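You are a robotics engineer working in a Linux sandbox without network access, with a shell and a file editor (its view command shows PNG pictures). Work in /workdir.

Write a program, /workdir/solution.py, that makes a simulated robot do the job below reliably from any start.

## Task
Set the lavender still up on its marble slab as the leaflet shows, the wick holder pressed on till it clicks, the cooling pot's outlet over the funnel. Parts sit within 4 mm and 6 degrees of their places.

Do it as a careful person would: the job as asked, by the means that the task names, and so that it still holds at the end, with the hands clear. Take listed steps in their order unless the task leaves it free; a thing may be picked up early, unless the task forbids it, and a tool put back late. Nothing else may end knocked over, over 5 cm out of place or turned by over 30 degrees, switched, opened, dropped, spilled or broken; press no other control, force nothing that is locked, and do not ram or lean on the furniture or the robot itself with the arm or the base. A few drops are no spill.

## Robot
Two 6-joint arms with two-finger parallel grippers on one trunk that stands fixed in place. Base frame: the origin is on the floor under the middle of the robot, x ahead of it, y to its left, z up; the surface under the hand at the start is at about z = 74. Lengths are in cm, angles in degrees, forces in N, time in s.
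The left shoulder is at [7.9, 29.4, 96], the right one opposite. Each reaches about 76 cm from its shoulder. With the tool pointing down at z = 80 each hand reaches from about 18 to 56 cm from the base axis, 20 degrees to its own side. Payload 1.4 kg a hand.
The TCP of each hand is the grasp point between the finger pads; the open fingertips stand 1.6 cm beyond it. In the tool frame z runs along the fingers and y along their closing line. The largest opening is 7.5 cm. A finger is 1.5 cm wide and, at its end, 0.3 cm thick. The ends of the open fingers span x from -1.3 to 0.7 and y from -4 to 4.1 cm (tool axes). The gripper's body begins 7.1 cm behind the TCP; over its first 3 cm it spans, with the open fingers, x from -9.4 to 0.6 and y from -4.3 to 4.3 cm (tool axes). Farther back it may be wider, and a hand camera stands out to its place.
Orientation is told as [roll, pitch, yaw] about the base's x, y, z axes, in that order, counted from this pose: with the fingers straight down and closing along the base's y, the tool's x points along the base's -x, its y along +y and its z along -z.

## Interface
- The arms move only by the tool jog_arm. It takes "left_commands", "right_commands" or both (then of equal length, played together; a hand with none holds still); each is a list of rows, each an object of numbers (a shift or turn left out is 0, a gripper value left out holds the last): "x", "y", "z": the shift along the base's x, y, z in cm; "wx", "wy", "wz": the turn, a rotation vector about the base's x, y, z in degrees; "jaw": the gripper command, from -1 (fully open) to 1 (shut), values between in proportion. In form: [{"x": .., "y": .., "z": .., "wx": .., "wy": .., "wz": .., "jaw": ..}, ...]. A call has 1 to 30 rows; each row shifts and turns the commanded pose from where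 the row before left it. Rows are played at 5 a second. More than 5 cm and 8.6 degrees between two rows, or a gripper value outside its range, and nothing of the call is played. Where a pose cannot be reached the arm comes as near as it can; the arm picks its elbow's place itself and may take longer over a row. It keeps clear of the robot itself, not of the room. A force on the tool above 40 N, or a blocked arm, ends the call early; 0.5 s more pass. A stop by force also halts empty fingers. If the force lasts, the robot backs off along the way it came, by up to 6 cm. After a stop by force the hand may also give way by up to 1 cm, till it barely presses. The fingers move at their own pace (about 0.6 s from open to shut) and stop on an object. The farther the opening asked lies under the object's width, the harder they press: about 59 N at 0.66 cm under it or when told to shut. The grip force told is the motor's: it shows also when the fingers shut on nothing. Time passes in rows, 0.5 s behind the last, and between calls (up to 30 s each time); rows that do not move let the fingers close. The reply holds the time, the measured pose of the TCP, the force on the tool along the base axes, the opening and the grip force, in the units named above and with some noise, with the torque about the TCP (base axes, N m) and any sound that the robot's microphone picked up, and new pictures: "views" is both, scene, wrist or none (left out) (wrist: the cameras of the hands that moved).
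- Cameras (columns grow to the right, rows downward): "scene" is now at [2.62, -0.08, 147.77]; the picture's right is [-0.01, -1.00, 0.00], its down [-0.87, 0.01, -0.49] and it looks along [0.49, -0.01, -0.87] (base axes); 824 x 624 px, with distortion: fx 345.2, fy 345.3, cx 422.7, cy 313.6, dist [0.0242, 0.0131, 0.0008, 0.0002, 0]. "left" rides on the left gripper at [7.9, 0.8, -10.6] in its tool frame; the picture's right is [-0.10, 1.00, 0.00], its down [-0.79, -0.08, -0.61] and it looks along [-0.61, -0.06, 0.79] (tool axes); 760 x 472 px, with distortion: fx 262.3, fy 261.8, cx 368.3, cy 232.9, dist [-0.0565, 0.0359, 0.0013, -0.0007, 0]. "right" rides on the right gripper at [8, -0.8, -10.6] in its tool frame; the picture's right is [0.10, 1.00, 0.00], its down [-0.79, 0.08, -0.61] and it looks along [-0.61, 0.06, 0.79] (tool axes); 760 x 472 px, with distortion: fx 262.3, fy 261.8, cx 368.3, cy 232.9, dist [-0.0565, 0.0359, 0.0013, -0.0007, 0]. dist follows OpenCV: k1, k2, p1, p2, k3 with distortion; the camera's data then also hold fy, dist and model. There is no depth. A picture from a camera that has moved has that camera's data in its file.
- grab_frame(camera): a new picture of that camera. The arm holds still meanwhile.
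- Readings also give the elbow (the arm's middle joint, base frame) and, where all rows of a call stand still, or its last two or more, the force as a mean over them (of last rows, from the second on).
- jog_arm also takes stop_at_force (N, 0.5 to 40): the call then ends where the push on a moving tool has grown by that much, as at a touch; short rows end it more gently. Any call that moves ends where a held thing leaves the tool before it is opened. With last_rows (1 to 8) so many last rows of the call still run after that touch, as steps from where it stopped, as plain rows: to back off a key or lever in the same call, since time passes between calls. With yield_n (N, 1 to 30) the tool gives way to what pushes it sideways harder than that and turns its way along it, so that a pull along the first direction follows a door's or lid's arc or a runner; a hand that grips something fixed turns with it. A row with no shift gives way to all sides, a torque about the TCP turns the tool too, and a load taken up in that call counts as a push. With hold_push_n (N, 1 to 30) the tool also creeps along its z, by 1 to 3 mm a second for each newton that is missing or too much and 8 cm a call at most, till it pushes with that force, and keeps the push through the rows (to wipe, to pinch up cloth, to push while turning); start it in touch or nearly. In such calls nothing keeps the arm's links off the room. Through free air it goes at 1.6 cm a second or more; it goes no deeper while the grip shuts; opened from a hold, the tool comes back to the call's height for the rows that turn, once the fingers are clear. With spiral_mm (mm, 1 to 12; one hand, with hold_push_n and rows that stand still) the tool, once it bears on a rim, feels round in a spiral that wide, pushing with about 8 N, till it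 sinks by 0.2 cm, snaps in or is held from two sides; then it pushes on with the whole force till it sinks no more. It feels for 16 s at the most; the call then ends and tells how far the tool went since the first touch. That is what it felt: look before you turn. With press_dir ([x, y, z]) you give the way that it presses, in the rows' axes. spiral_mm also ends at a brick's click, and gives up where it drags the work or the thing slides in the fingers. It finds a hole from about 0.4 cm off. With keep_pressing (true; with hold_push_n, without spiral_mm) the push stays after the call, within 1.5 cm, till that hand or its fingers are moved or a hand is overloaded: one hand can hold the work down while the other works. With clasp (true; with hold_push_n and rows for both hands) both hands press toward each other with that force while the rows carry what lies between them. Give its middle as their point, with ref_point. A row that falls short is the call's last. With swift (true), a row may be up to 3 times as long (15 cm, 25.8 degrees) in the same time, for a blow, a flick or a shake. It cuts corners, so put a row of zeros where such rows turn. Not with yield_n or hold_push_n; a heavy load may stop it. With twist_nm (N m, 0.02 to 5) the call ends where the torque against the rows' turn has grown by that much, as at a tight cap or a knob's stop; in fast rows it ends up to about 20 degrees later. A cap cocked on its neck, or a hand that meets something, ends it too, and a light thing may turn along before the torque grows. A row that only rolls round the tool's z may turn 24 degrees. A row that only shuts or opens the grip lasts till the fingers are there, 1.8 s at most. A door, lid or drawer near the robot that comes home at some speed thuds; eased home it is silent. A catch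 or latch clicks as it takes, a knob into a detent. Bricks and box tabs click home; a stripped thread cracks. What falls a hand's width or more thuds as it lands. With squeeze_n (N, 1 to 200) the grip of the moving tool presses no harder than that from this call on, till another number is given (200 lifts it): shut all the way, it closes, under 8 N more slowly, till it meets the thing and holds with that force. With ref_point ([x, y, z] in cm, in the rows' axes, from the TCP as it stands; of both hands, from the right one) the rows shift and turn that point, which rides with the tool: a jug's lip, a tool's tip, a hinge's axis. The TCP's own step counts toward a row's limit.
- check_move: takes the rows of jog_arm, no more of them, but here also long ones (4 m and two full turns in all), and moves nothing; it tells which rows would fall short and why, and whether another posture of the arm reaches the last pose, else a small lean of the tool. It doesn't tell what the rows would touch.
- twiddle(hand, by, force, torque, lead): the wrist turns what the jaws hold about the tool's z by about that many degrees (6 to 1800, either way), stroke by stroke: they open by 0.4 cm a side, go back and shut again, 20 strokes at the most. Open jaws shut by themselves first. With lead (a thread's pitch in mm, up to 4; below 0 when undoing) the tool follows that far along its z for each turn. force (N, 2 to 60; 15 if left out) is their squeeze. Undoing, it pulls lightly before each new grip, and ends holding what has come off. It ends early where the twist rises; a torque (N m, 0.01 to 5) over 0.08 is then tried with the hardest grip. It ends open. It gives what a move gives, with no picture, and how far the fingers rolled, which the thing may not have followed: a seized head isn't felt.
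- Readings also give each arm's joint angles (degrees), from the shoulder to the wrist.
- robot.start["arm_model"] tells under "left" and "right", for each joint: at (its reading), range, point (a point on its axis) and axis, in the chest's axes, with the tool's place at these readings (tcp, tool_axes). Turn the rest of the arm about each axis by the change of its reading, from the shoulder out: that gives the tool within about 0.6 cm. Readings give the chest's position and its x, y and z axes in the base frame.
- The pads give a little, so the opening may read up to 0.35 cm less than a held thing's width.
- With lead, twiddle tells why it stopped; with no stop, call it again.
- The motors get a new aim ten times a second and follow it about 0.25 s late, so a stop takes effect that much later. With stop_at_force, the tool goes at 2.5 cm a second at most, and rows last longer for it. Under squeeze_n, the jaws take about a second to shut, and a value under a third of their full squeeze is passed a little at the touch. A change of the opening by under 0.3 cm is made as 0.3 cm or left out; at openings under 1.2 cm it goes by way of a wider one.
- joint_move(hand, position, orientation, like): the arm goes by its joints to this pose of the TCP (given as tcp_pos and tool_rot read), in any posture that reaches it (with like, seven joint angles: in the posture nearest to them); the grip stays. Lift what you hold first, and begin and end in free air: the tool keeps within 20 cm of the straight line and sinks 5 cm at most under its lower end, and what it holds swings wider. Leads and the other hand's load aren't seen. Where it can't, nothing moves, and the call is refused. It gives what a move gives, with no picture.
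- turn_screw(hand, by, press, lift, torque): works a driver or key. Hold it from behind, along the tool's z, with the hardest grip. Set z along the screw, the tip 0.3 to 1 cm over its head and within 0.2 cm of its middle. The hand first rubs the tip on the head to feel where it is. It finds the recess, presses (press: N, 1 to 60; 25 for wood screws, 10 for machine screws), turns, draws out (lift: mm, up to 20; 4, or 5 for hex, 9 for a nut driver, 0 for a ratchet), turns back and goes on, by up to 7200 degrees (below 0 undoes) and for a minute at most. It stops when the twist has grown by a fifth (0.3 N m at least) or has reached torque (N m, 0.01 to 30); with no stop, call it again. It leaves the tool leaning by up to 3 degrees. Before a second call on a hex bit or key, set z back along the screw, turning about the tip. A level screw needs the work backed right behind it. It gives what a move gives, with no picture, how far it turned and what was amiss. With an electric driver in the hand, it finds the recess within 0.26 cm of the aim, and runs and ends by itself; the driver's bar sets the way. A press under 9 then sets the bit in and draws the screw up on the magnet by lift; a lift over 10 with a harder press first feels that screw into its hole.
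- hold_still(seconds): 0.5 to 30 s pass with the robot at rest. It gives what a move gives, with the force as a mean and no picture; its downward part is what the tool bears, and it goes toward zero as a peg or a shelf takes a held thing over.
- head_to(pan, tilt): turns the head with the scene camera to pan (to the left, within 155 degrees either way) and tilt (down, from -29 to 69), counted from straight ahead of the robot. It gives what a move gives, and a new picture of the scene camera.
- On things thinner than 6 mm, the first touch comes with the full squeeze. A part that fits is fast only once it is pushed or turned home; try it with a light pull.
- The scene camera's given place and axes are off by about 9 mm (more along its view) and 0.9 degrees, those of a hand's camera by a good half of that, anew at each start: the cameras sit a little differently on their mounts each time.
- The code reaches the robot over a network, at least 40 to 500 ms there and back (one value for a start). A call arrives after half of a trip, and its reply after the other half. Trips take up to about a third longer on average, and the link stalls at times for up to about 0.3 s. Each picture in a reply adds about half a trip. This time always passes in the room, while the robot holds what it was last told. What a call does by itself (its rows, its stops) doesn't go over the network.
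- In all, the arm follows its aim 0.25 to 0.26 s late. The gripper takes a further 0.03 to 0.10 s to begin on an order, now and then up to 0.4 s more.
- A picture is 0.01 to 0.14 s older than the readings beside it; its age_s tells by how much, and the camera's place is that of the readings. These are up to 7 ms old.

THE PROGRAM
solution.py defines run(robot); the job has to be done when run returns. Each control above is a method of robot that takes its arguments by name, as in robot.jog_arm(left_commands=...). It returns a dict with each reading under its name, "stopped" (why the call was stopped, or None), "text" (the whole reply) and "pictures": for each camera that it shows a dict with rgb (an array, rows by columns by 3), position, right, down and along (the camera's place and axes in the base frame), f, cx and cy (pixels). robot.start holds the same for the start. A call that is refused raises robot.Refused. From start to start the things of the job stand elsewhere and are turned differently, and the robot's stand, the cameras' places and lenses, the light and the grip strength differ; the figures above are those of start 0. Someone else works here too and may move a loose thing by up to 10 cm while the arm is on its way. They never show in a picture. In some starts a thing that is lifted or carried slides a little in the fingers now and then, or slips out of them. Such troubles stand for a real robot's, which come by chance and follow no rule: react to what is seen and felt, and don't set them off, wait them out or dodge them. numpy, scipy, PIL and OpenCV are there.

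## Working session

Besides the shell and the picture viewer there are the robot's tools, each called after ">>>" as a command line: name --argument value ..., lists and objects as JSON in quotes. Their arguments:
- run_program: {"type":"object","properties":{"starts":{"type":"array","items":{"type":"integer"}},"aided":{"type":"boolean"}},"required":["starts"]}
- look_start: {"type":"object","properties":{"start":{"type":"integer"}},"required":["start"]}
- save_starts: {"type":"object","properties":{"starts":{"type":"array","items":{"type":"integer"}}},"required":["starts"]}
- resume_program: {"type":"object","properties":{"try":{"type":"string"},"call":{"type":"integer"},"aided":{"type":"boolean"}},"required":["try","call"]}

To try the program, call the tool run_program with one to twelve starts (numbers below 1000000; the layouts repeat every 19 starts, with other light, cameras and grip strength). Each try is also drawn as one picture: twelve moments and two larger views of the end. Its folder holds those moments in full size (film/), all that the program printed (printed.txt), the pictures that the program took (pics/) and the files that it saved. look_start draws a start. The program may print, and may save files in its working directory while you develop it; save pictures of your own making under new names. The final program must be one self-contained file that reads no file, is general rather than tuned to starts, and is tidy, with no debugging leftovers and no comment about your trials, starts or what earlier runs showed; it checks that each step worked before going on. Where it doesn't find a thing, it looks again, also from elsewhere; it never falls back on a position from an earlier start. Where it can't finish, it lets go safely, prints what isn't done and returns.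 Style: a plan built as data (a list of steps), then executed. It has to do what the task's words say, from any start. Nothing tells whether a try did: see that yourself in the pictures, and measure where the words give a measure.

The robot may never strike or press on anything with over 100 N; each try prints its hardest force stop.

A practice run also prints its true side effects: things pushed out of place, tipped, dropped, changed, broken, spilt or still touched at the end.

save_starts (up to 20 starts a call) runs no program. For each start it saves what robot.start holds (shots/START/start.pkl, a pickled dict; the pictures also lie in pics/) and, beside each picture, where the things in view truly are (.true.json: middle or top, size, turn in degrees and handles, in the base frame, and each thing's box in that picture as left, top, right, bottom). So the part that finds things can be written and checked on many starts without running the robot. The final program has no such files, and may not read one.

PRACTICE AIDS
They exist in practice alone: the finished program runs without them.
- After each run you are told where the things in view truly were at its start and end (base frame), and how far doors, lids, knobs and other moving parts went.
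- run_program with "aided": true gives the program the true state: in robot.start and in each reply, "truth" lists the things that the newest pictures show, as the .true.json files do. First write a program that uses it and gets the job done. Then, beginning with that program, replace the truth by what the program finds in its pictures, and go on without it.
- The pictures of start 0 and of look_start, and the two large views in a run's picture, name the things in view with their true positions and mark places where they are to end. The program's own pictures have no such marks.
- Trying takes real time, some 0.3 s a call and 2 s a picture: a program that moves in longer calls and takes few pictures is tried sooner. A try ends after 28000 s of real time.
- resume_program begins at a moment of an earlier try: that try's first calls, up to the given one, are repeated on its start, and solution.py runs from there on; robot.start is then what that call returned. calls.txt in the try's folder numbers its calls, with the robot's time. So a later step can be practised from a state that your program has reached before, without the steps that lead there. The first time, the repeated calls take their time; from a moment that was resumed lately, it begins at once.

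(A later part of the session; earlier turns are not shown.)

```bash
cd /workdir/dev; cat src/42_fit.py src/45_find.py src/50_belief.py src/55_scene.py
```

```text
@dataclass
class Fit:
    """A pose that suits a picture, with what the picture alone says about it."""
    frame: np.ndarray
    information: np.ndarray
    pull: np.ndarray
    quality: float
    surprise: float
    outline: Outline

    @property
    def merit(self):
        return self.quality - 0.006 * self.surprise

    def evidence(self, expected):
        """Information matrix and vector about the expected pose, capped for the shapes' flaws."""
        view, middle = self.outline.view, self.outline.middle(self.frame)
        sight = middle - view.eye[:3, 3]
        pixels = self.outline.drawn(self.frame)[0]
        flaw = 0.3 / (norm(pixels.std(0)) + 1) + 0.002
        floor = block_diag(np.eye(3) * (0.2 * norm(sight) / view.focal[0] + 0.01) ** 2
                           + np.outer(sight, sight) * flaw ** 2, np.eye(3) * (1.5 * flaw) ** 2)
        lever = carried(self.frame[:3, 3] - middle)
        cap = np.linalg.inv(np.eye(6) + self.information @ lever @ floor @ lever.T)
        return cap @ self.information, cap @ (self.information @ motion_between(expected, self.frame) + self.pull)


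def guesses(outline, part, expected, spread, others):
    """Poses within the spread at which an outline roughly meets the picture, and by how many pixels."""
    view, middle = outline.view, outline.middle(expected)
    jacobian = outline.drawn(expected)[2]
    metric = (jacobian.T * outline.weights) @ jacobian / outline.weights.sum()
    blur = np.sqrt(np.trace(metric @ spread))
    if blur < 1.2:
        return [expected], blur
    shifting = (view.pixels(middle + 1e-3 * np.eye(3)) - view.pixels(middle)).T * 1e3 @ carried(middle - expected[:3, 3])[:3]
    shift_spread = shifting @ spread @ shifting.T + 0.3 * np.eye(2)
    gain = spread @ shifting.T @ np.linalg.inv(shift_spread)
    root = np.linalg.cholesky(spread - gain @ shifting @ spread + 1e-10 * np.eye(6))
    sizes, modes = np.linalg.eigh(root.T @ metric @ root)
    count = int(min(np.sqrt(sizes[-1]), 6))
    reach = int(min(3.5 * np.sqrt(shift_spread.diagonal().max()) + 2, REACH))
    shifts = np.stack(np.meshgrid(*[np.arange(-reach, reach + 1)] * 2), -1)
    base = -0.006 * np.sum(shifts @ np.linalg.inv(shift_spread) * shifts, axis=-1)
    if blur > 2.5 and part.paint:
        base += 0.6 * paint_score(view, part, expected, reach, others)
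    found = []
    for amount in np.arange(-count, count + 1) * 2.5 / max(count, 1):
        frame = nudged(expected, amount * root @ modes[:, -1])
        score = (outline.overlap(frame, reach) + base - 0.006 * amount ** 2).astype(np.float32)
        found += [(height, nudged(frame, gain @ shift)) for shift, height in zip(*summits(score, 2))]
    found.sort(key=first, reverse=True)
    return [frame for height, frame in found[:4] if height > found[0][0] - 0.12], np.sqrt(sizes[:-1].sum() + 1)


def fit(view, part, expected, spread, others=()):
    """The best fit of a part to a view, or None where too little of it would show."""
    outline = Outline(view, part, expected, others)
    if not outline.enough:
        return None
    spread = spread + np.diag(np.repeat([0.02, 0.002], 3) ** 2)
    stiffness, fits = np.linalg.inv(spread), []
    starts, blur = guesses(outline, part, expected, spread, others)
    for frame in starts:
        if blur > 1.2:
            frame = settle(outline, frame, expected, stiffness, [w for w in (8, 5, 3, 2) if w < 1 + blur])[0]
        again = outline if frame is expected else Outline(view, part, frame, others)
        if again.enough:
            frame, information, quality = settle(again, frame, expected, stiffness, (1.5, 1, 1))
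            strain = motion_between(expected, frame)
            fits.append(Fit(frame, information, stiffness @ strain, quality, strain @ stiffness @ strain, again))
    return max(fits, key=lambda each: each.merit, default=None)


class Fingers:
    """The outline of the open fingers, which shows how a camera sits on its hand."""
    paint, middle, radius = None, np.zeros(3), 5.0

    @staticmethod
    def edges(eye, gap):
        rows = []
        for side, (start, end) in product((1, -1), zip(FINGER, FINGER[1:])):
            count = max(3, int(norm(end - start) / gap))
            points = start + (np.arange(count)[:, None] + 0.5) / count * (end - start) + (0, WIDEST / 2, 0)
            rows.append(np.c_[points, np.tile(np.r_[unit(end - start), 1], (count, 1))] * (1, side, 1, 1, side, 1, 1))
        return np.vstack(rows)


# ------------------------------------------------------------------- finding parts on the table

LARGE = ("slab", "leaflet", "pipe rest")
LIKELY = 0.95
# What tells the yaw of a nearly round part: a line along its spout or post, and the gap to the free space beside it.
FINS = {"pot": (np.linspace((3.9, 0, 1.88), (7.0, 0, 1.72), 12), 0.85),
        "trivet": (np.linspace((2.85, 2.85, 1.3), (2.85, 2.85, 4.5), 12), 1.3)}


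def table_spots(view):
    """A grid of points on as much of the table top as the view shows."""
    top = view.paint("table") > 0.5
    top = cv2.morphologyEx(top.astype(np.uint8), cv2.MORPH_OPEN, np.ones((7, 7), np.uint8))
    spots = np.array(list(product(np.arange(20, 92, 0.7), np.arange(-64, 64, 0.7), [TABLE])))
    spots = spots[view.shows(spots)]
    pieces = cv2.connectedComponents(cv2.dilate(top, np.ones((11, 11), np.uint8)))[1] * top
    middle = view.sample(pieces.astype(np.float32), np.round(view.pixels(spots[abs(spots[:, 1]) < 35])))
    if not middle.any():
        return spots[:0]
    piece = np.bincount(middle[middle > 0].astype(int)).argmax()
    cv2.fillConvexPoly(top, cv2.convexHull(cv2.findNonZero((pieces == piece).astype(np.uint8))), 2)
    return spots[view.sample(top, view.pixels(spots)) == 2]


def likeness(view, part, frame, reach):
    """The best score of a part near a pose on the table, and the pose that has it."""
    outline = Outline(view, part, frame)
    if outline.share < 0.35:
        return 0.0, frame
    score = outline.overlap(frame, reach) * min(1, outline.share + 0.3) + paint_score(view, part, frame, reach)
    (shift,), (height,) = summits(score, 1)
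    mark = apply(frame, part.mark)
    return height, pose(view.meeting(view.pixels(mark) + shift, mark[0, 2])[0] - mark[0]) @ frame


def candidates(view, spots, part, yaws):
    """Likely poses of an upright part on the table, with their scores."""
    if not len(spots):
        return []
    spacing = np.clip(0.55 * part.radius, 2, 10)
    scale = view.focal[0] / np.median(norm(spots - view.eye[:3, 3]))
    paint = cv2.GaussianBlur(view.paint(part.paint), (0, 0), 0.25 * min(part.radius, 15) * scale + 0.5)
    amounts = view.sample(paint, view.pixels(spots + part.mark[2] * UP))
    seeds = []
    while amounts.max() > 0.2 and len(seeds) < 30:
        seeds.append(spots[amounts.argmax()])
        amounts[norm(spots - seeds[-1]) < 1.5 * spacing] = 0
    pivot, reach = pose(part.mark * (1, 1, 0)), min(int(0.9 * spacing * scale), REACH)

    def best(frame, turns, reach):
        turned = frame @ pivot @ standing((0, 0, 0), np.array(turns, float)) @ np.linalg.inv(pivot)
        return max((likeness(view, part, each, reach) for each in turned), key=first)

    found = sorted((best(pose(seed) @ np.linalg.inv(pivot), yaws, reach) for seed in seeds), key=first)[-8:]
    if part.period:
        found = [best(frame, (-8, -4, 0, 4, 8), reach // 2 + 1) for _, frame in found]
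    return [best(frame, (-4, -2, 0, 2, 4) if part.period else (0,), reach // 2 + 1) for _, frame in found]


def turned_right(view, name, frame):
    """A part's pose turned to where its spout or posts stand out from the table, and how plainly."""
    part, (line, gap), eye = KIT[name], FINS[name], view.eye[:3, 3]
    frames = frame @ standing((0, 0, 0), np.arange(0, 360, 2.0))
    points = apply(frames, line)
    across = gap * unit(np.cross(points[:, -1:] - points[:, :1], points - eye))
    on, left, right = (view.sample(view.paint("table"), view.pixels(points + k * across)) for k in (0, 1, -1))
    points = points.reshape(-1, 3)
    seen = view.shows(points) & ~part.shapes[0].hides(local(frame, points), local(frame, eye))
    score = (((left + right) / 4 + np.minimum(left, right) / 2 - on - 0.15) * seen.reshape(on.shape)).mean(1)
    score = gaussian_filter1d(score.reshape(-1, part.period // 2).mean(0), 1.5, mode="wrap")
    return frames[score.argmax()], score.max()


def survey(view, names, known):
    """The poses of the named parts that stand upright in a view, clear of the known things.

    The large things are found first. The small parts then share the likely places out.
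    """
    spots, found = table_spots(view), {}
    eye = view.eye[:3, 3]

    def free(points):
        keep = np.ones(len(points), bool)
        for name, frame in {**known, **found}.items():
            keep &= ~KIT[name].hides(local(frame, points), local(frame, eye))
            keep &= KIT[name].distance(local(frame, points * (1, 1, 0) + (TABLE + 0.7) * UP)) > 0.5
        return keep

    for group in [[name] for name in LARGE if name in names] + [[name for name in names if name not in LARGE]]:
        places, scores, frames = [], np.zeros((len(group), 8 * len(group))), {}
        spots = spots[free(spots + UP)]
        for row, name in enumerate(group):
            part = KIT[name]
            yaws = np.arange(0, max(part.period, 1), 20 if name in LARGE else part.period / 3 or 1)
            for score, frame in candidates(view, spots, part, range(-120, -59, 12) if name == "leaflet" else yaws):
                mark = apply(frame, part.mark)
                column = next((k for k, place in enumerate(places) if norm((place - mark)[0, :2]) < 2.8), len(places))
                places += [mark] * (column == len(places))
                if score > max(scores[row, column], LIKELY * (0.6 if name == "leaflet" else 1)) and free(mark)[0]:
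                    scores[row, column], frames[row, column] = score, frame
        for row, column in zip(*linear_sum_assignment(-scores)):
            if (row, column) in frames:
                found[group[row]] = frames[row, column]
        if "pipe rest" in found and "pipe" not in known:
            known = {**known, "pipe": found["pipe rest"] @ pose(PIPE_AT_REST.seat)}
    for name in found.keys() & FINS.keys():
        found[name] = turned_right(view, name, found[name])[0]
    return found


# ------------------------------------------------------------------------------------- belief

def spreads(shift, turn):
    """A covariance from deviations in cm and degrees, each given for all three axes or for each."""
    return np.diag(np.r_[np.broadcast_to(shift, 3), np.radians(np.broadcast_to(turn, 3))] ** 2)


# An arm's errors: joint offsets, flex under its weight, backlash, base shift, and the slack that is left.
OFFSETS, FLEX, BACKLASH, BASE, SLACK = slice(0, 6), slice(6, 12), slice(12, 18), slice(18, 21), slice(21, 27)
SLACK_SPREAD = spreads(0.1, 0.18)
ARM_SPREAD = block_diag(np.diag(np.r_[[2.2] * 6, 0.01, 0.15, 0.15, 0.4, 0.4, 0.4, [0.12] * 6, 0.2, 0.2, 0.3] ** 2),
                        SLACK_SPREAD)


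class Belief:
    """A Kalman filter over the errors of both arms and the poses of cameras and things.

    A camera or thing either stands in the room or rides with a hand; its pose and its errors
    are then kept in that hand's tool frame.
    """

    def __init__(self):
        self.covariance, self.slots = np.zeros((0, 0)), {}
        self.errors, self.postures, self.frames, self.carriers = {}, {}, {}, {}
        for hand in SIDES:
            self.errors[hand] = np.zeros(len(ARM_SPREAD))
            self.postures[hand] = STRAIGHT_AHEAD, np.zeros(6)
            self.open(hand, ARM_SPREAD)
            self.put(hand + " camera", MOUNTS[hand], spreads((0.35, 0.35, 0.45), 0.35), hand)

    def open(self, name, spread):
        """Starts the errors of something afresh."""
        if name not in self.slots:
            self.slots[name] = slice(len(self.covariance), len(self.covariance) + len(spread))
            self.covariance = np.pad(self.covariance, (0, len(spread)))
        slot = self.slots[name]
        self.covariance[slot], self.covariance[:, slot] = 0, 0
        self.covariance[slot, slot] = spread

    def put(self, name, frame, spread, carrier=None):
        self.frames[name], self.carriers[name] = frame, carrier
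        self.open(name, spread)

    def doubt(self, name, spread):
        self.covariance[self.slots[name], self.slots[name]] += spread

    def moved(self, hand, joints, sense):
        """Takes a new reading of an arm; its slack is forgotten as the posture changes."""
        kept = np.exp(-norm(joints - self.postures[hand][0]) / 25)
        self.postures[hand] = joints, sense
        slot = np.arange(len(self.covariance))[self.slots[hand]][SLACK]
        self.errors[hand][SLACK] *= kept
        self.covariance[slot] *= kept
        self.covariance[:, slot] *= kept
        self.covariance[np.ix_(slot, slot)] += (1 - kept ** 2) * SLACK_SPREAD

    def bias(self, hand, joints):
        """By how much the joints truly stand off their readings."""
        errors = self.errors[hand]
        return errors[OFFSETS] + errors[FLEX] * LINKAGES[hand].weight_moments(joints)

    def tool(self, hand, joints):
        """The true pose of a tool at these readings."""
        errors, sense = self.errors[hand], self.postures[hand][1]
        tool = LINKAGES[hand].tool(joints + self.bias(hand, joints) + errors[BACKLASH] * sense)
        return nudged(tool, errors[SLACK] + np.r_[errors[BASE], 0, 0, 0])

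    def posture(self, hand, tool):
        """The readings at which a tool truly has this pose; NaN where there are none."""
        linkage = LINKAGES[hand]
        joints = linkage.solve(tool) - self.bias(hand, self.postures[hand][0])
        for _ in range(3):
            if np.isfinite(joints).all():
                joints = joints + np.linalg.solve(linkage.jacobian(joints + self.bias(hand, joints), tool[:3, 3]),
                                                  motion_between(self.tool(hand, joints), tool))
        return joints

    def locate(self, name):
        """The pose of something in the room, and how it depends on the filter's errors."""
        slopes = np.zeros((6, len(self.covariance)))
        if name in SIDES:
            (joints, sense), linkage = self.postures[name], LINKAGES[name]
            tool = self.tool(name, joints)
            turning = linkage.jacobian(joints + self.bias(name, joints), tool[:3, 3])
            slopes[:, self.slots[name]] = np.c_[turning, turning * linkage.weight_moments(joints), turning * sense,
                                                np.eye(6, 3), np.eye(6)]
            return tool, slopes
        base = np.eye(4)
        if self.carriers[name]:
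            base, slopes = self.locate(self.carriers[name])
            slopes = carried(base[:3, :3] @ self.frames[name][:3, 3]) @ slopes
        slopes[:, self.slots[name]] = block_diag(base[:3, :3], base[:3, :3])
        return base @ self.frames[name], slopes

    def frame(self, name):
        return self.locate(name)[0]

    def against(self, name, other):
        """The pose of something, and how the errors move it as seen from something else."""
        (frame, slopes), (base, base_slopes) = self.locate(name), self.locate(other)
        return frame, slopes - carried(frame[:3, 3] - base[:3, 3]) @ base_slopes

    def hand_over(self, name, carrier):
        """Lets a thing ride with a hand from now on, or stand in the room."""
        frame, slopes = self.against(name, carrier) if carrier else self.locate(name)
        back = np.linalg.inv(self.frame(carrier)) if carrier else np.eye(4)
        change = np.eye(len(self.covariance))
        change[self.slots[name]] = block_diag(back[:3, :3], back[:3, :3]) @ slopes
        self.covariance = change @ self.covariance @ change.T
        self.frames[name], self.carriers[name] = back @ frame, carrier

    def learn(self, slopes, information, vector):
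        """Takes in evidence, in information form, about the quantities slopes @ errors."""
        shared = self.covariance @ slopes.T
        gain = shared @ np.linalg.inv(np.eye(len(slopes)) + information @ slopes @ shared)
        self.covariance -= gain @ information @ shared.T
        self.covariance = (self.covariance + self.covariance.T) / 2
        correction = gain @ vector
        for name, slot in self.slots.items():
            if name in SIDES:
                self.errors[name] += correction[slot]
            else:
                self.frames[name] = nudged(self.frames[name], correction[slot])

    def tie(self, name, other, frame, spread):
        """Takes in that a thing has this pose and is fixed to another, within a spread."""
        now, slopes = self.against(name, other) if other else self.locate(name)
        information = np.linalg.inv(spread)
        self.learn(slopes, information, information @ motion_between(now, frame))


SEEN = 0.3
IN_FINGERS = spreads((0.6, 0.1, 0.6), (2, 8, 3))


class Scene(Belief):
    """The belief, fed with pictures."""

    def __init__(self):
        super().__init__()
        self.openings = dict.fromkeys(SIDES, WIDEST)
        self.things = []

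    def placed(self, *left_out):
        """The known things with their poses, as obstacles or as what blocks a view."""
        return [(KIT[name], self.frame(name)) for name in self.things if name not in left_out]

    def arm_spheres(self, hand):
        joints = self.postures[hand][0]
        return LINKAGES[hand].spheres(joints + self.bias(hand, joints), self.openings[hand])

    def view(self, camera, picture):
        """A picture with its camera's likely pose, and with the robot's own body masked."""
        view = View(picture)
        view.eye = self.frame(camera)
        for hand in SIDES:
            if camera == hand + " camera":
                view.mask_fingers(self.frame(hand), self.openings[hand])
            else:
                view.mask_spheres(*self.arm_spheres(hand))
        return view

    def take(self, found, name, camera):
        frame, slopes = self.against(name, camera)
        self.learn(slopes, *found.evidence(frame))

    def see_fingers(self, hand, picture):
        camera, view = hand + " camera", View(picture)
        view.eye = self.frame(camera)
        view.tones = np.minimum(view.tones, np.percentile(view.tones[380:470, 300:440], 60) + 0.14)
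        tool, slopes = self.against(hand, camera)
        found = fit(view, Fingers, tool, slopes @ self.covariance @ slopes.T)
        if found and found.quality > 0.4:
            self.take(found, hand, camera)
        return found

    def add(self, name, frame):
        """Notes a part that was found upright on the table."""
        self.put(name, frame, spreads((1.5, 1.5, 0.03), (0.1, 0.1, 4 if KIT[name].period else 0.1)))
        if name not in self.things:
            self.things.append(name)

    def try_fit(self, view, camera, name, doubt=np.zeros((6, 6))):
        """Fits one thing to a view; `doubt` widens the spread of its pose for this fit."""
        view.eye = self.frame(camera)
        frame, slopes = self.against(name, camera)
        own = slopes[:, self.slots[name]]
        spread = slopes @ self.covariance @ slopes.T + own @ doubt @ own.T
        return fit(view, KIT[name], frame, spread, self.placed(name))

    def see(self, view, camera, doubts=None):
        """Fits all things in a view, the plainest first, and returns their fits.

        A thing in `doubts` may have shifted by that much; it is fitted last, in both ways.
        """
        doubts, fits = doubts or {}, {}
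        sizes = {name: KIT[name].radius / norm(apply(self.frame(name), KIT[name].middle)[0] - view.eye[:3, 3])
                 for name in self.things if name != "leaflet"}
        for name in sorted(sizes, key=lambda name: (name in doubts, -sizes[name])):
            if sizes[name] * view.focal[0] < 7 and camera != "head":
                continue
            found = self.try_fit(view, camera, name)
            if name in doubts:
                shifted = self.try_fit(view, camera, name, doubts[name])
                if shifted and shifted.quality > SEEN and (not found or shifted.quality > found.quality + 0.05
                                                           or found.surprise > 16):
                    self.doubt(name, doubts[name])
                    found = shifted
            if found:
                fits[name] = found
                if found.quality > SEEN and found.surprise < 30:
                    self.take(found, name, camera)
        return fits
```

```bash
cd /workdir/dev; cat src/60_control.py src/70_plan.py src/72_grips.py
```

```text
# -------------------------------------------------------------------------------- arm control

FRICTION_LAG = np.array([0.37, 1.3, 1.1, 1.2, 0.97, 0.72])
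LAG_MEMORY = np.array([0.1, 0.65, 0.25, 0.35, 0, 0])
SAG = np.array([0, -0.2, -0.15, -0.15, 0, 0])
JITTER = np.array([0.11, 0.2, 0.23, 0.24, 0.14, 0.13])
ROW_KEYS = ("x", "y", "z", "wx", "wy", "wz")


class Arm:
    """Drives one arm to joint readings, leading each joint by the lag of its friction."""

    def __init__(self, robot, scene, hand):
        self.robot, self.scene, self.hand, self.linkage = robot, scene, hand, LINKAGES[hand]
        self.sense, self.lag = np.zeros(6), FRICTION_LAG
        self.read(robot.start)
        self.command, self.in_step = self.joints, False

    @property
    def tool(self):
        return self.scene.frame(self.hand)

    def read(self, reply):
        axes = Rotation.from_euler("xyz", reply[self.hand + "_tool_rot"], degrees=True).as_matrix()
        self.joints = self.linkage.solve(pose(reply[self.hand + "_tcp_pos"], axes @ POINTING_DOWN))
        self.reply, self.opening = reply, reply[self.hand + "_gripper_width"]
        self.scene.moved(self.hand, self.joints, self.sense)
        self.scene.openings[self.hand] = self.opening

    def jog(self, rows, **options):
        self.read(self.robot.jog_arm(**{self.hand + "_commands": rows}, **options))
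        if self.reply["stopped"]:
            self.command, self.in_step = self.joints, False
            raise Trouble(f"the {self.hand} arm was stopped: {self.reply['stopped']}")

    def catch_up(self):
        """Makes the commanded pose known again after the robot has changed it by itself."""
        tool = self.linkage.tool(self.joints)
        turn = Rotation.from_matrix(tool[:3, :3] @ POINTING_DOWN).as_euler("xyz", degrees=True)
        self.command, self.in_step = self.joints, True
        self.read(self.robot.joint_move(hand=self.hand, position=tool[:3, 3].tolist(), orientation=turn.tolist(),
                                        like=np.insert(self.joints, 2, 0).tolist()))

    def set_opening(self, opening, **options):
        self.jog([{"jaw": jaw_for(opening)}], **options)

    def follow(self, postures, opening=None, look=False):
        """Plays one row for each posture, comes to rest and, if asked, takes a picture."""
        moving = abs(postures - self.joints).max(0) > 0.04
        commands, last = [self.command], self.joints
        for posture in postures:
            self.sense = np.clip(self.sense + (posture - last) / 0.05, -1, 1)
            lead = SAG + self.sense * self.lag * np.where(moving, 1, 0.5)
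            commands.append(np.clip(posture + lead, JOINT_LOW, JOINT_HIGH))
            last = posture
        tools, rows = self.linkage.tool(np.array(commands)), []
        for start, end in zip(tools, tools[1:]):
            motion = motion_between(start, end) * np.repeat([1, np.degrees(1)], 3)
            count = int(max(norm(motion[:3]) / 4.9, norm(motion[3:]) / 8.4)) + 1
            rows += [dict(zip(ROW_KEYS, map(float, motion / count))) for _ in range(count)]
        rows += [{"z": 0.0}] * (1 + look)
        if opening is not None:
            rows[0]["jaw"] = jaw_for(opening)
        for begin in range(0, len(rows), 30):
            self.jog(rows[begin:begin + 30], **({"views": "wrist"} if look and begin + 30 >= len(rows) else {}))
        self.command = commands[-1]
        extra = np.clip((self.command - self.joints - SAG) * self.sense - FRICTION_LAG, -0.5, 0.5)
        self.lag = np.where(moving & (abs(self.sense) == 1), FRICTION_LAG + LAG_MEMORY * extra, self.lag)

    def travel(self, waypoints, speed, **options):
        """Goes through postures, easing into and out of each."""
        postures = []
        for start, end in zip(waypoints, waypoints[1:]):
            tools = self.linkage.tool(np.linspace(start, end, 9))
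            turn = Rotation.from_matrix(tools[1:, :3, :3] @ tools[:-1, :3, :3].swapaxes(1, 2)).magnitude()
            steps = np.maximum(norm(np.diff(tools[:, :3, 3], axis=0)) / 4.4, np.degrees(turn) / 7.6)
            along = np.r_[0, np.cumsum(np.maximum(steps, abs(end - start).max() / 80) + 1e-9)] / speed
            strides = np.r_[0.5, np.ones(max(int(np.ceil(along[-1] - 1.4)), 0)), 0.65, 0.25]
            shares = np.interp(np.cumsum(strides) / strides.sum() * along[-1], along, np.linspace(0, 1, 9))
            postures += list(start + shares[:, None] * (end - start))
        self.follow(np.array(postures), **options)

    def posture(self, tool):
        joints = self.scene.posture(self.hand, tool)
        if joint_room(joints) < 0:
            raise Trouble(f"out of the {self.hand} arm's reach")
        return joints

    def glide(self, *tools, stride=1.3, **options):
        """Moves the tool along straight lines through poses, `stride` cm a row at most."""
        postures, start = [], self.linkage.tool(self.joints)
        for tool in tools:
            motion = motion_between(start, self.linkage.tool(self.posture(tool)))
            count = int(max(norm(motion[:3]) / stride, np.degrees(norm(motion[3:])) / 5)) + 1
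            postures += [self.linkage.solve(nudged(start, motion * (k + 1) / count)) for k in range(count)]
            start = nudged(start, motion)
        postures.insert(-1, 0.7 * postures[-1] + 0.3 * ([self.joints] + postures)[-2])
        self.follow(np.array(postures), **options)

    def trim(self, tool, point, weights, tolerance, tries=4):
        """Brings a point that rides with the tool to its goal, moving as few joints as will do.

        Each joint that moves adds its own jitter. Returns the weighted error that is left.
        """
        for attempt in range(tries + 1):
            now = self.tool @ pose(point)
            error = motion_between(now, tool @ pose(point)) * weights
            if norm(error) < tolerance or attempt == tries:
                break
            slopes = self.linkage.jacobian(self.joints, now[:3, 3]) * weights[:, None]
            used = np.array(list(product((0, 1), repeat=6)))
            steps = np.linalg.pinv(slopes * used[:, None]) @ error * used
            risk = norm(error - steps @ slopes.T) ** 2 + used @ (norm(slopes.T) * JITTER) ** 2
            if risk.argmin() == 0:
                break
            step = steps[risk.argmin()]
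            step -= self.scene.errors[self.hand][BACKLASH] * (np.sign(step) - self.sense) * (step != 0)
            self.follow(self.joints + np.array([[0.6], [1]]) * step)
        return norm(error)


def jaw_for(opening):
    return float(np.clip(1 - 2 * opening / WIDEST, -1, 1))


# ----------------------------------------------------------------------------------- planning

FAR = 4.0
TRAVEL_GAP = 2.6
PACE = np.array([0.2, 0.2, 0.16, 0.13, 0.13, 0.13])
TRUNK = Part("black", [Block("black", (-12, -42, 70), (13, 42, 91)), Block("black", (-6, -7, 91), (7, 7, 155))])
PARKED = {hand: LINKAGES[hand].solve(pose((25, 48 * side, 100), aim(40.0 * side, 0.0))) for hand, side in SIDES.items()}
OTHER = {"left": "right", "right": "left"}


class Room:
    """What one arm has to keep clear of, with the opening and the load that it has."""

    def __init__(self, scene, hand, things, opening, load=np.zeros((0, 3)), other_posture=None):
        self.linkage, self.things, self.opening, self.load = LINKAGES[hand], things, opening, load
        self.bias = scene.bias(hand, scene.postures[hand][0])
        other = LINKAGES[OTHER[hand]]
        centres, radii = other.spheres(PARKED[OTHER[hand]] if other_posture is None else other_posture, WIDEST)
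        self.other_arm = [(centre, radius + 2) for centre, radius in zip(centres, radii) if radius > 3]

    def gaps(self, joints):
        """The spheres' centres at these readings, and how far each is from touching anything."""
        centres, radii = self.linkage.spheres(joints + self.bias, self.opening, self.load)
        points, size = centres.reshape(-1, 3), np.tile(radii, len(joints))
        gap = np.minimum(points[:, 2] - TABLE - size, FAR)
        for part, frame in self.things:
            near = norm(points - apply(frame, part.middle)) < part.radius + size + FAR
            if near.any():
                gap[near] = np.minimum(gap[near], part.distance(local(frame, points[near])) - size[near])
        for centre, radius in self.other_arm:
            gap = np.minimum(gap, norm(points - centre) - radius - size)
        gap = gap.reshape(centres.shape[:2])
        count = len(radii) - self.linkage.limb_count
        hand = centres[:, :count]
        own = [TRUNK.distance(hand.reshape(-1, 3)).reshape(-1, count)]
        own += [norm(hand - centres[:, k, None]) - radii[k] + 1 for k in range(count, count + 8)]
        gap[:, :count] = np.minimum(gap[:, :count], np.min(own, axis=0) - radii[:count])
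        return centres, gap

    def awkwardness(self, tools, lifts):
        """How ill the arm is placed at tool poses and above them; infinite where it can't be there."""
        joints = self.linkage.solve(raised(tools[..., None, :, :], np.array(lifts))) - self.bias
        spare = joint_room(joints).min(-1)
        cost = np.where(spare > 2.5, 3 * np.exp(-abs(spare) / 9), np.inf)
        within = np.isfinite(cost)
        if within.any():
            gaps = self.gaps(joints[within].reshape(-1, 6))[1].reshape(within.sum(), len(lifts), -1).min(1)
            fingers, rest = np.split(gaps, [2 * len(self.linkage.finger)], axis=1)
            blocked = (fingers.min(1) < 0.08) | (rest.min(1) < 0.4)
            cramped = 0.1 * np.exp(-abs(fingers) / 0.4).sum(1) + 5 * np.exp(-abs(rest.min(1)) / 1.1)
            cost[within] += np.where(blocked, np.inf, cramped)
        return cost

    def route(self, start, goal, random):
        """Waypoints from one posture to another by a lazily checked road map, and a safe speed."""
        ends = np.array([start, goal])
        end_centres, end_gaps = self.gaps(ends)

        def clear(postures):
            centres, gap = self.gaps(postures)
            away = norm(centres[:, None] - end_centres)
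            return (gap >= np.minimum((end_gaps - 0.25 + 0.1 * margin * away).min(1), margin)).all(1)

        def passable(a, b):
            return clear(np.linspace(a, b, int(abs(b - a) @ PACE * 2) + 3)[1:-1]).all()

        margin = TRAVEL_GAP
        if passable(start, goal):
            return ends, 1.0
        lifts = self.linkage.solve(raised(self.linkage.tool(ends)[:, None], np.array([3, 6, 10, 15, 21, 28])))
        for count, spread, margin in ((50, 0.6, TRAVEL_GAP), (160, 1.0, 1.9), (300, 1.5, 1.2)):
            strays = start + random.uniform(-0.1, 1.1, (count, 1)) * (goal - start)
            strays += spread * random.normal((0, -12, -5, 8, 0, 0), (14, 18, 20, 22, 14, 20), (count, 6))
            nodes = np.vstack([lifts.reshape(-1, 6), strays])
            nodes = nodes[joint_room(nodes) > 2]
            nodes = np.vstack([ends, nodes[clear(nodes)]])
            cost, checked = norm((nodes[:, None] - nodes) * PACE) + 1.0, set()
            cost[0, 1] = cost[1, 0] = np.inf
            for _ in range(120):
                length, before = dijkstra(cost, indices=0, return_predecessors=True)
                if np.isinf(length[1]):
                    break
                path = [1]
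                while path[0] != 0:
                    path.insert(0, before[path[0]])
                for a, b in zip(path, path[1:]):
                    if (a, b) not in checked and not passable(nodes[a], nodes[b]):
                        cost[a, b] = cost[b, a] = np.inf
                        break
                    checked.add((a, b))
                else:
                    return nodes[path], margin / TRAVEL_GAP
        raise Trouble("no free way for the arm")


AZIMUTHS = np.arange(0, 360, 10.0)
PITCHES = np.array([-30, -15, 0, 15, 25, 35, 42, 47, 50, 52, 54, 56, 58, 61, 65, 70, 75.0])
EASY = 4.5


@dataclass
class Transfer:
    """One way to take a part to a seat: the tool's pose in the part's frame, and the part's last yaw."""
    cost: float
    step: Step
    hand: str = ""
    grip: Grip = None
    tool: np.ndarray = None
    turn: float = 0.0

    @property
    def rise(self):
        """How far the hand goes straight up from the part to be clear of it."""
        return max(KIT[self.step.part].height - self.grip.tips + 2.5, 4.5)


def seat(scene, step, turn=0.0):
    """The pose that a part has when it sits in its seat, turned by that many degrees."""
    if not step.onto:
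        return standing(step.seat, step.turn + turn)
    at = apply(scene.frame(step.onto), np.array(step.seat))[0]
    if step.also:
        feet = KIT[step.part].feet
        span = (apply(scene.frame(step.also), KIT[step.also].height * UP)[0] - at) * (1, 1, 0)
        return standing(at + (span - unit(span) * feet[1, 0]) / 2, heading(span))
    base = scene.frame("pipe rest" if step.onto == "pipe rest" else "slab")
    return standing(at, heading(base[:3, 0]) + step.turn + turn)


def best_transfer(scene, step, start):
    """The least awkward way to take a part from a pose to its seat in one go."""
    part, goal, best = KIT[step.part], seat(scene, step), Transfer(np.inf, step)
    others, turns = scene.placed(step.part), np.arange(0, len(AZIMUTHS), max(part.period // 10, 1))
    for hand, grip in product(SIDES, part.grips):
        pitches = PITCHES[PITCHES <= grip.steepest]
        tools = grip.tools(*np.meshgrid(AZIMUTHS, pitches))
        rise = Transfer(0, step, grip=grip).rise
        taking = Room(scene, hand, others + [(part, start)], grip.opening).awkwardness(start @ tools, (0, 1.5, rise))
        if np.isinf(taking).all():
            continue
        lifts = (0, 1.5, max(step.approach, rise))
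        giving = Room(scene, hand, others + [(part, goal)], grip.opening).awkwardness(goal @ tools, lifts)
        cost = np.array([taking + np.roll(giving, -k, axis=1) for k in turns]) + (pitches[:, None] / 50) ** 2
        k, row, column = np.unravel_index(cost.argmin(), cost.shape)
        if cost.min() < best.cost:
            best = Transfer(cost.min(), step, hand, grip, tools[row, column], AZIMUTHS[turns[k]])
    return best


def stopovers(scene, step, random):
    """Places where a part can be put down to be gripped anew."""
    part, others = KIT[step.part], scene.placed(step.part)
    if step.part == "pipe":
        steps = [replace(PIPE_AT_REST, turn=turn) for turn in (20, -40, 40, -60, 60, -90, 90, 120, -120)]
    else:
        steps = [Step(step.part, "", (x, y, TABLE), 0.3, turn=turn)
                 for x, y, turn in random.uniform((33, -35, 0), (58, 35, 360), (150, 3))]
    for stop in steps:
        skin = apply(seat(scene, stop), part.skin)
        if all(other.distance(local(frame, skin)).min() > 2.5 for other, frame in others if other is not KIT.get(stop.onto)):
            yield stop


def next_transfer(scene, step, random):
    """Straight to the seat where that is easy, else to the best stopover on the way."""
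    start = scene.frame(step.part)
    best = best_transfer(scene, step, start)
    lowest = best.cost
    for stop in islice(stopovers(scene, step, random), 10):
        if lowest < EASY:
            break
        leg = best_transfer(scene, stop, start)
        if leg.cost + 0.7 < lowest:
            cost = max(leg.cost, best_transfer(scene, step, seat(scene, stop, leg.turn)).cost) + 0.7
            if cost < lowest:
                best, lowest = leg, cost
    if np.isinf(lowest):
        raise Trouble(f"no arm can take the {step.part} to its place")
    return best
```

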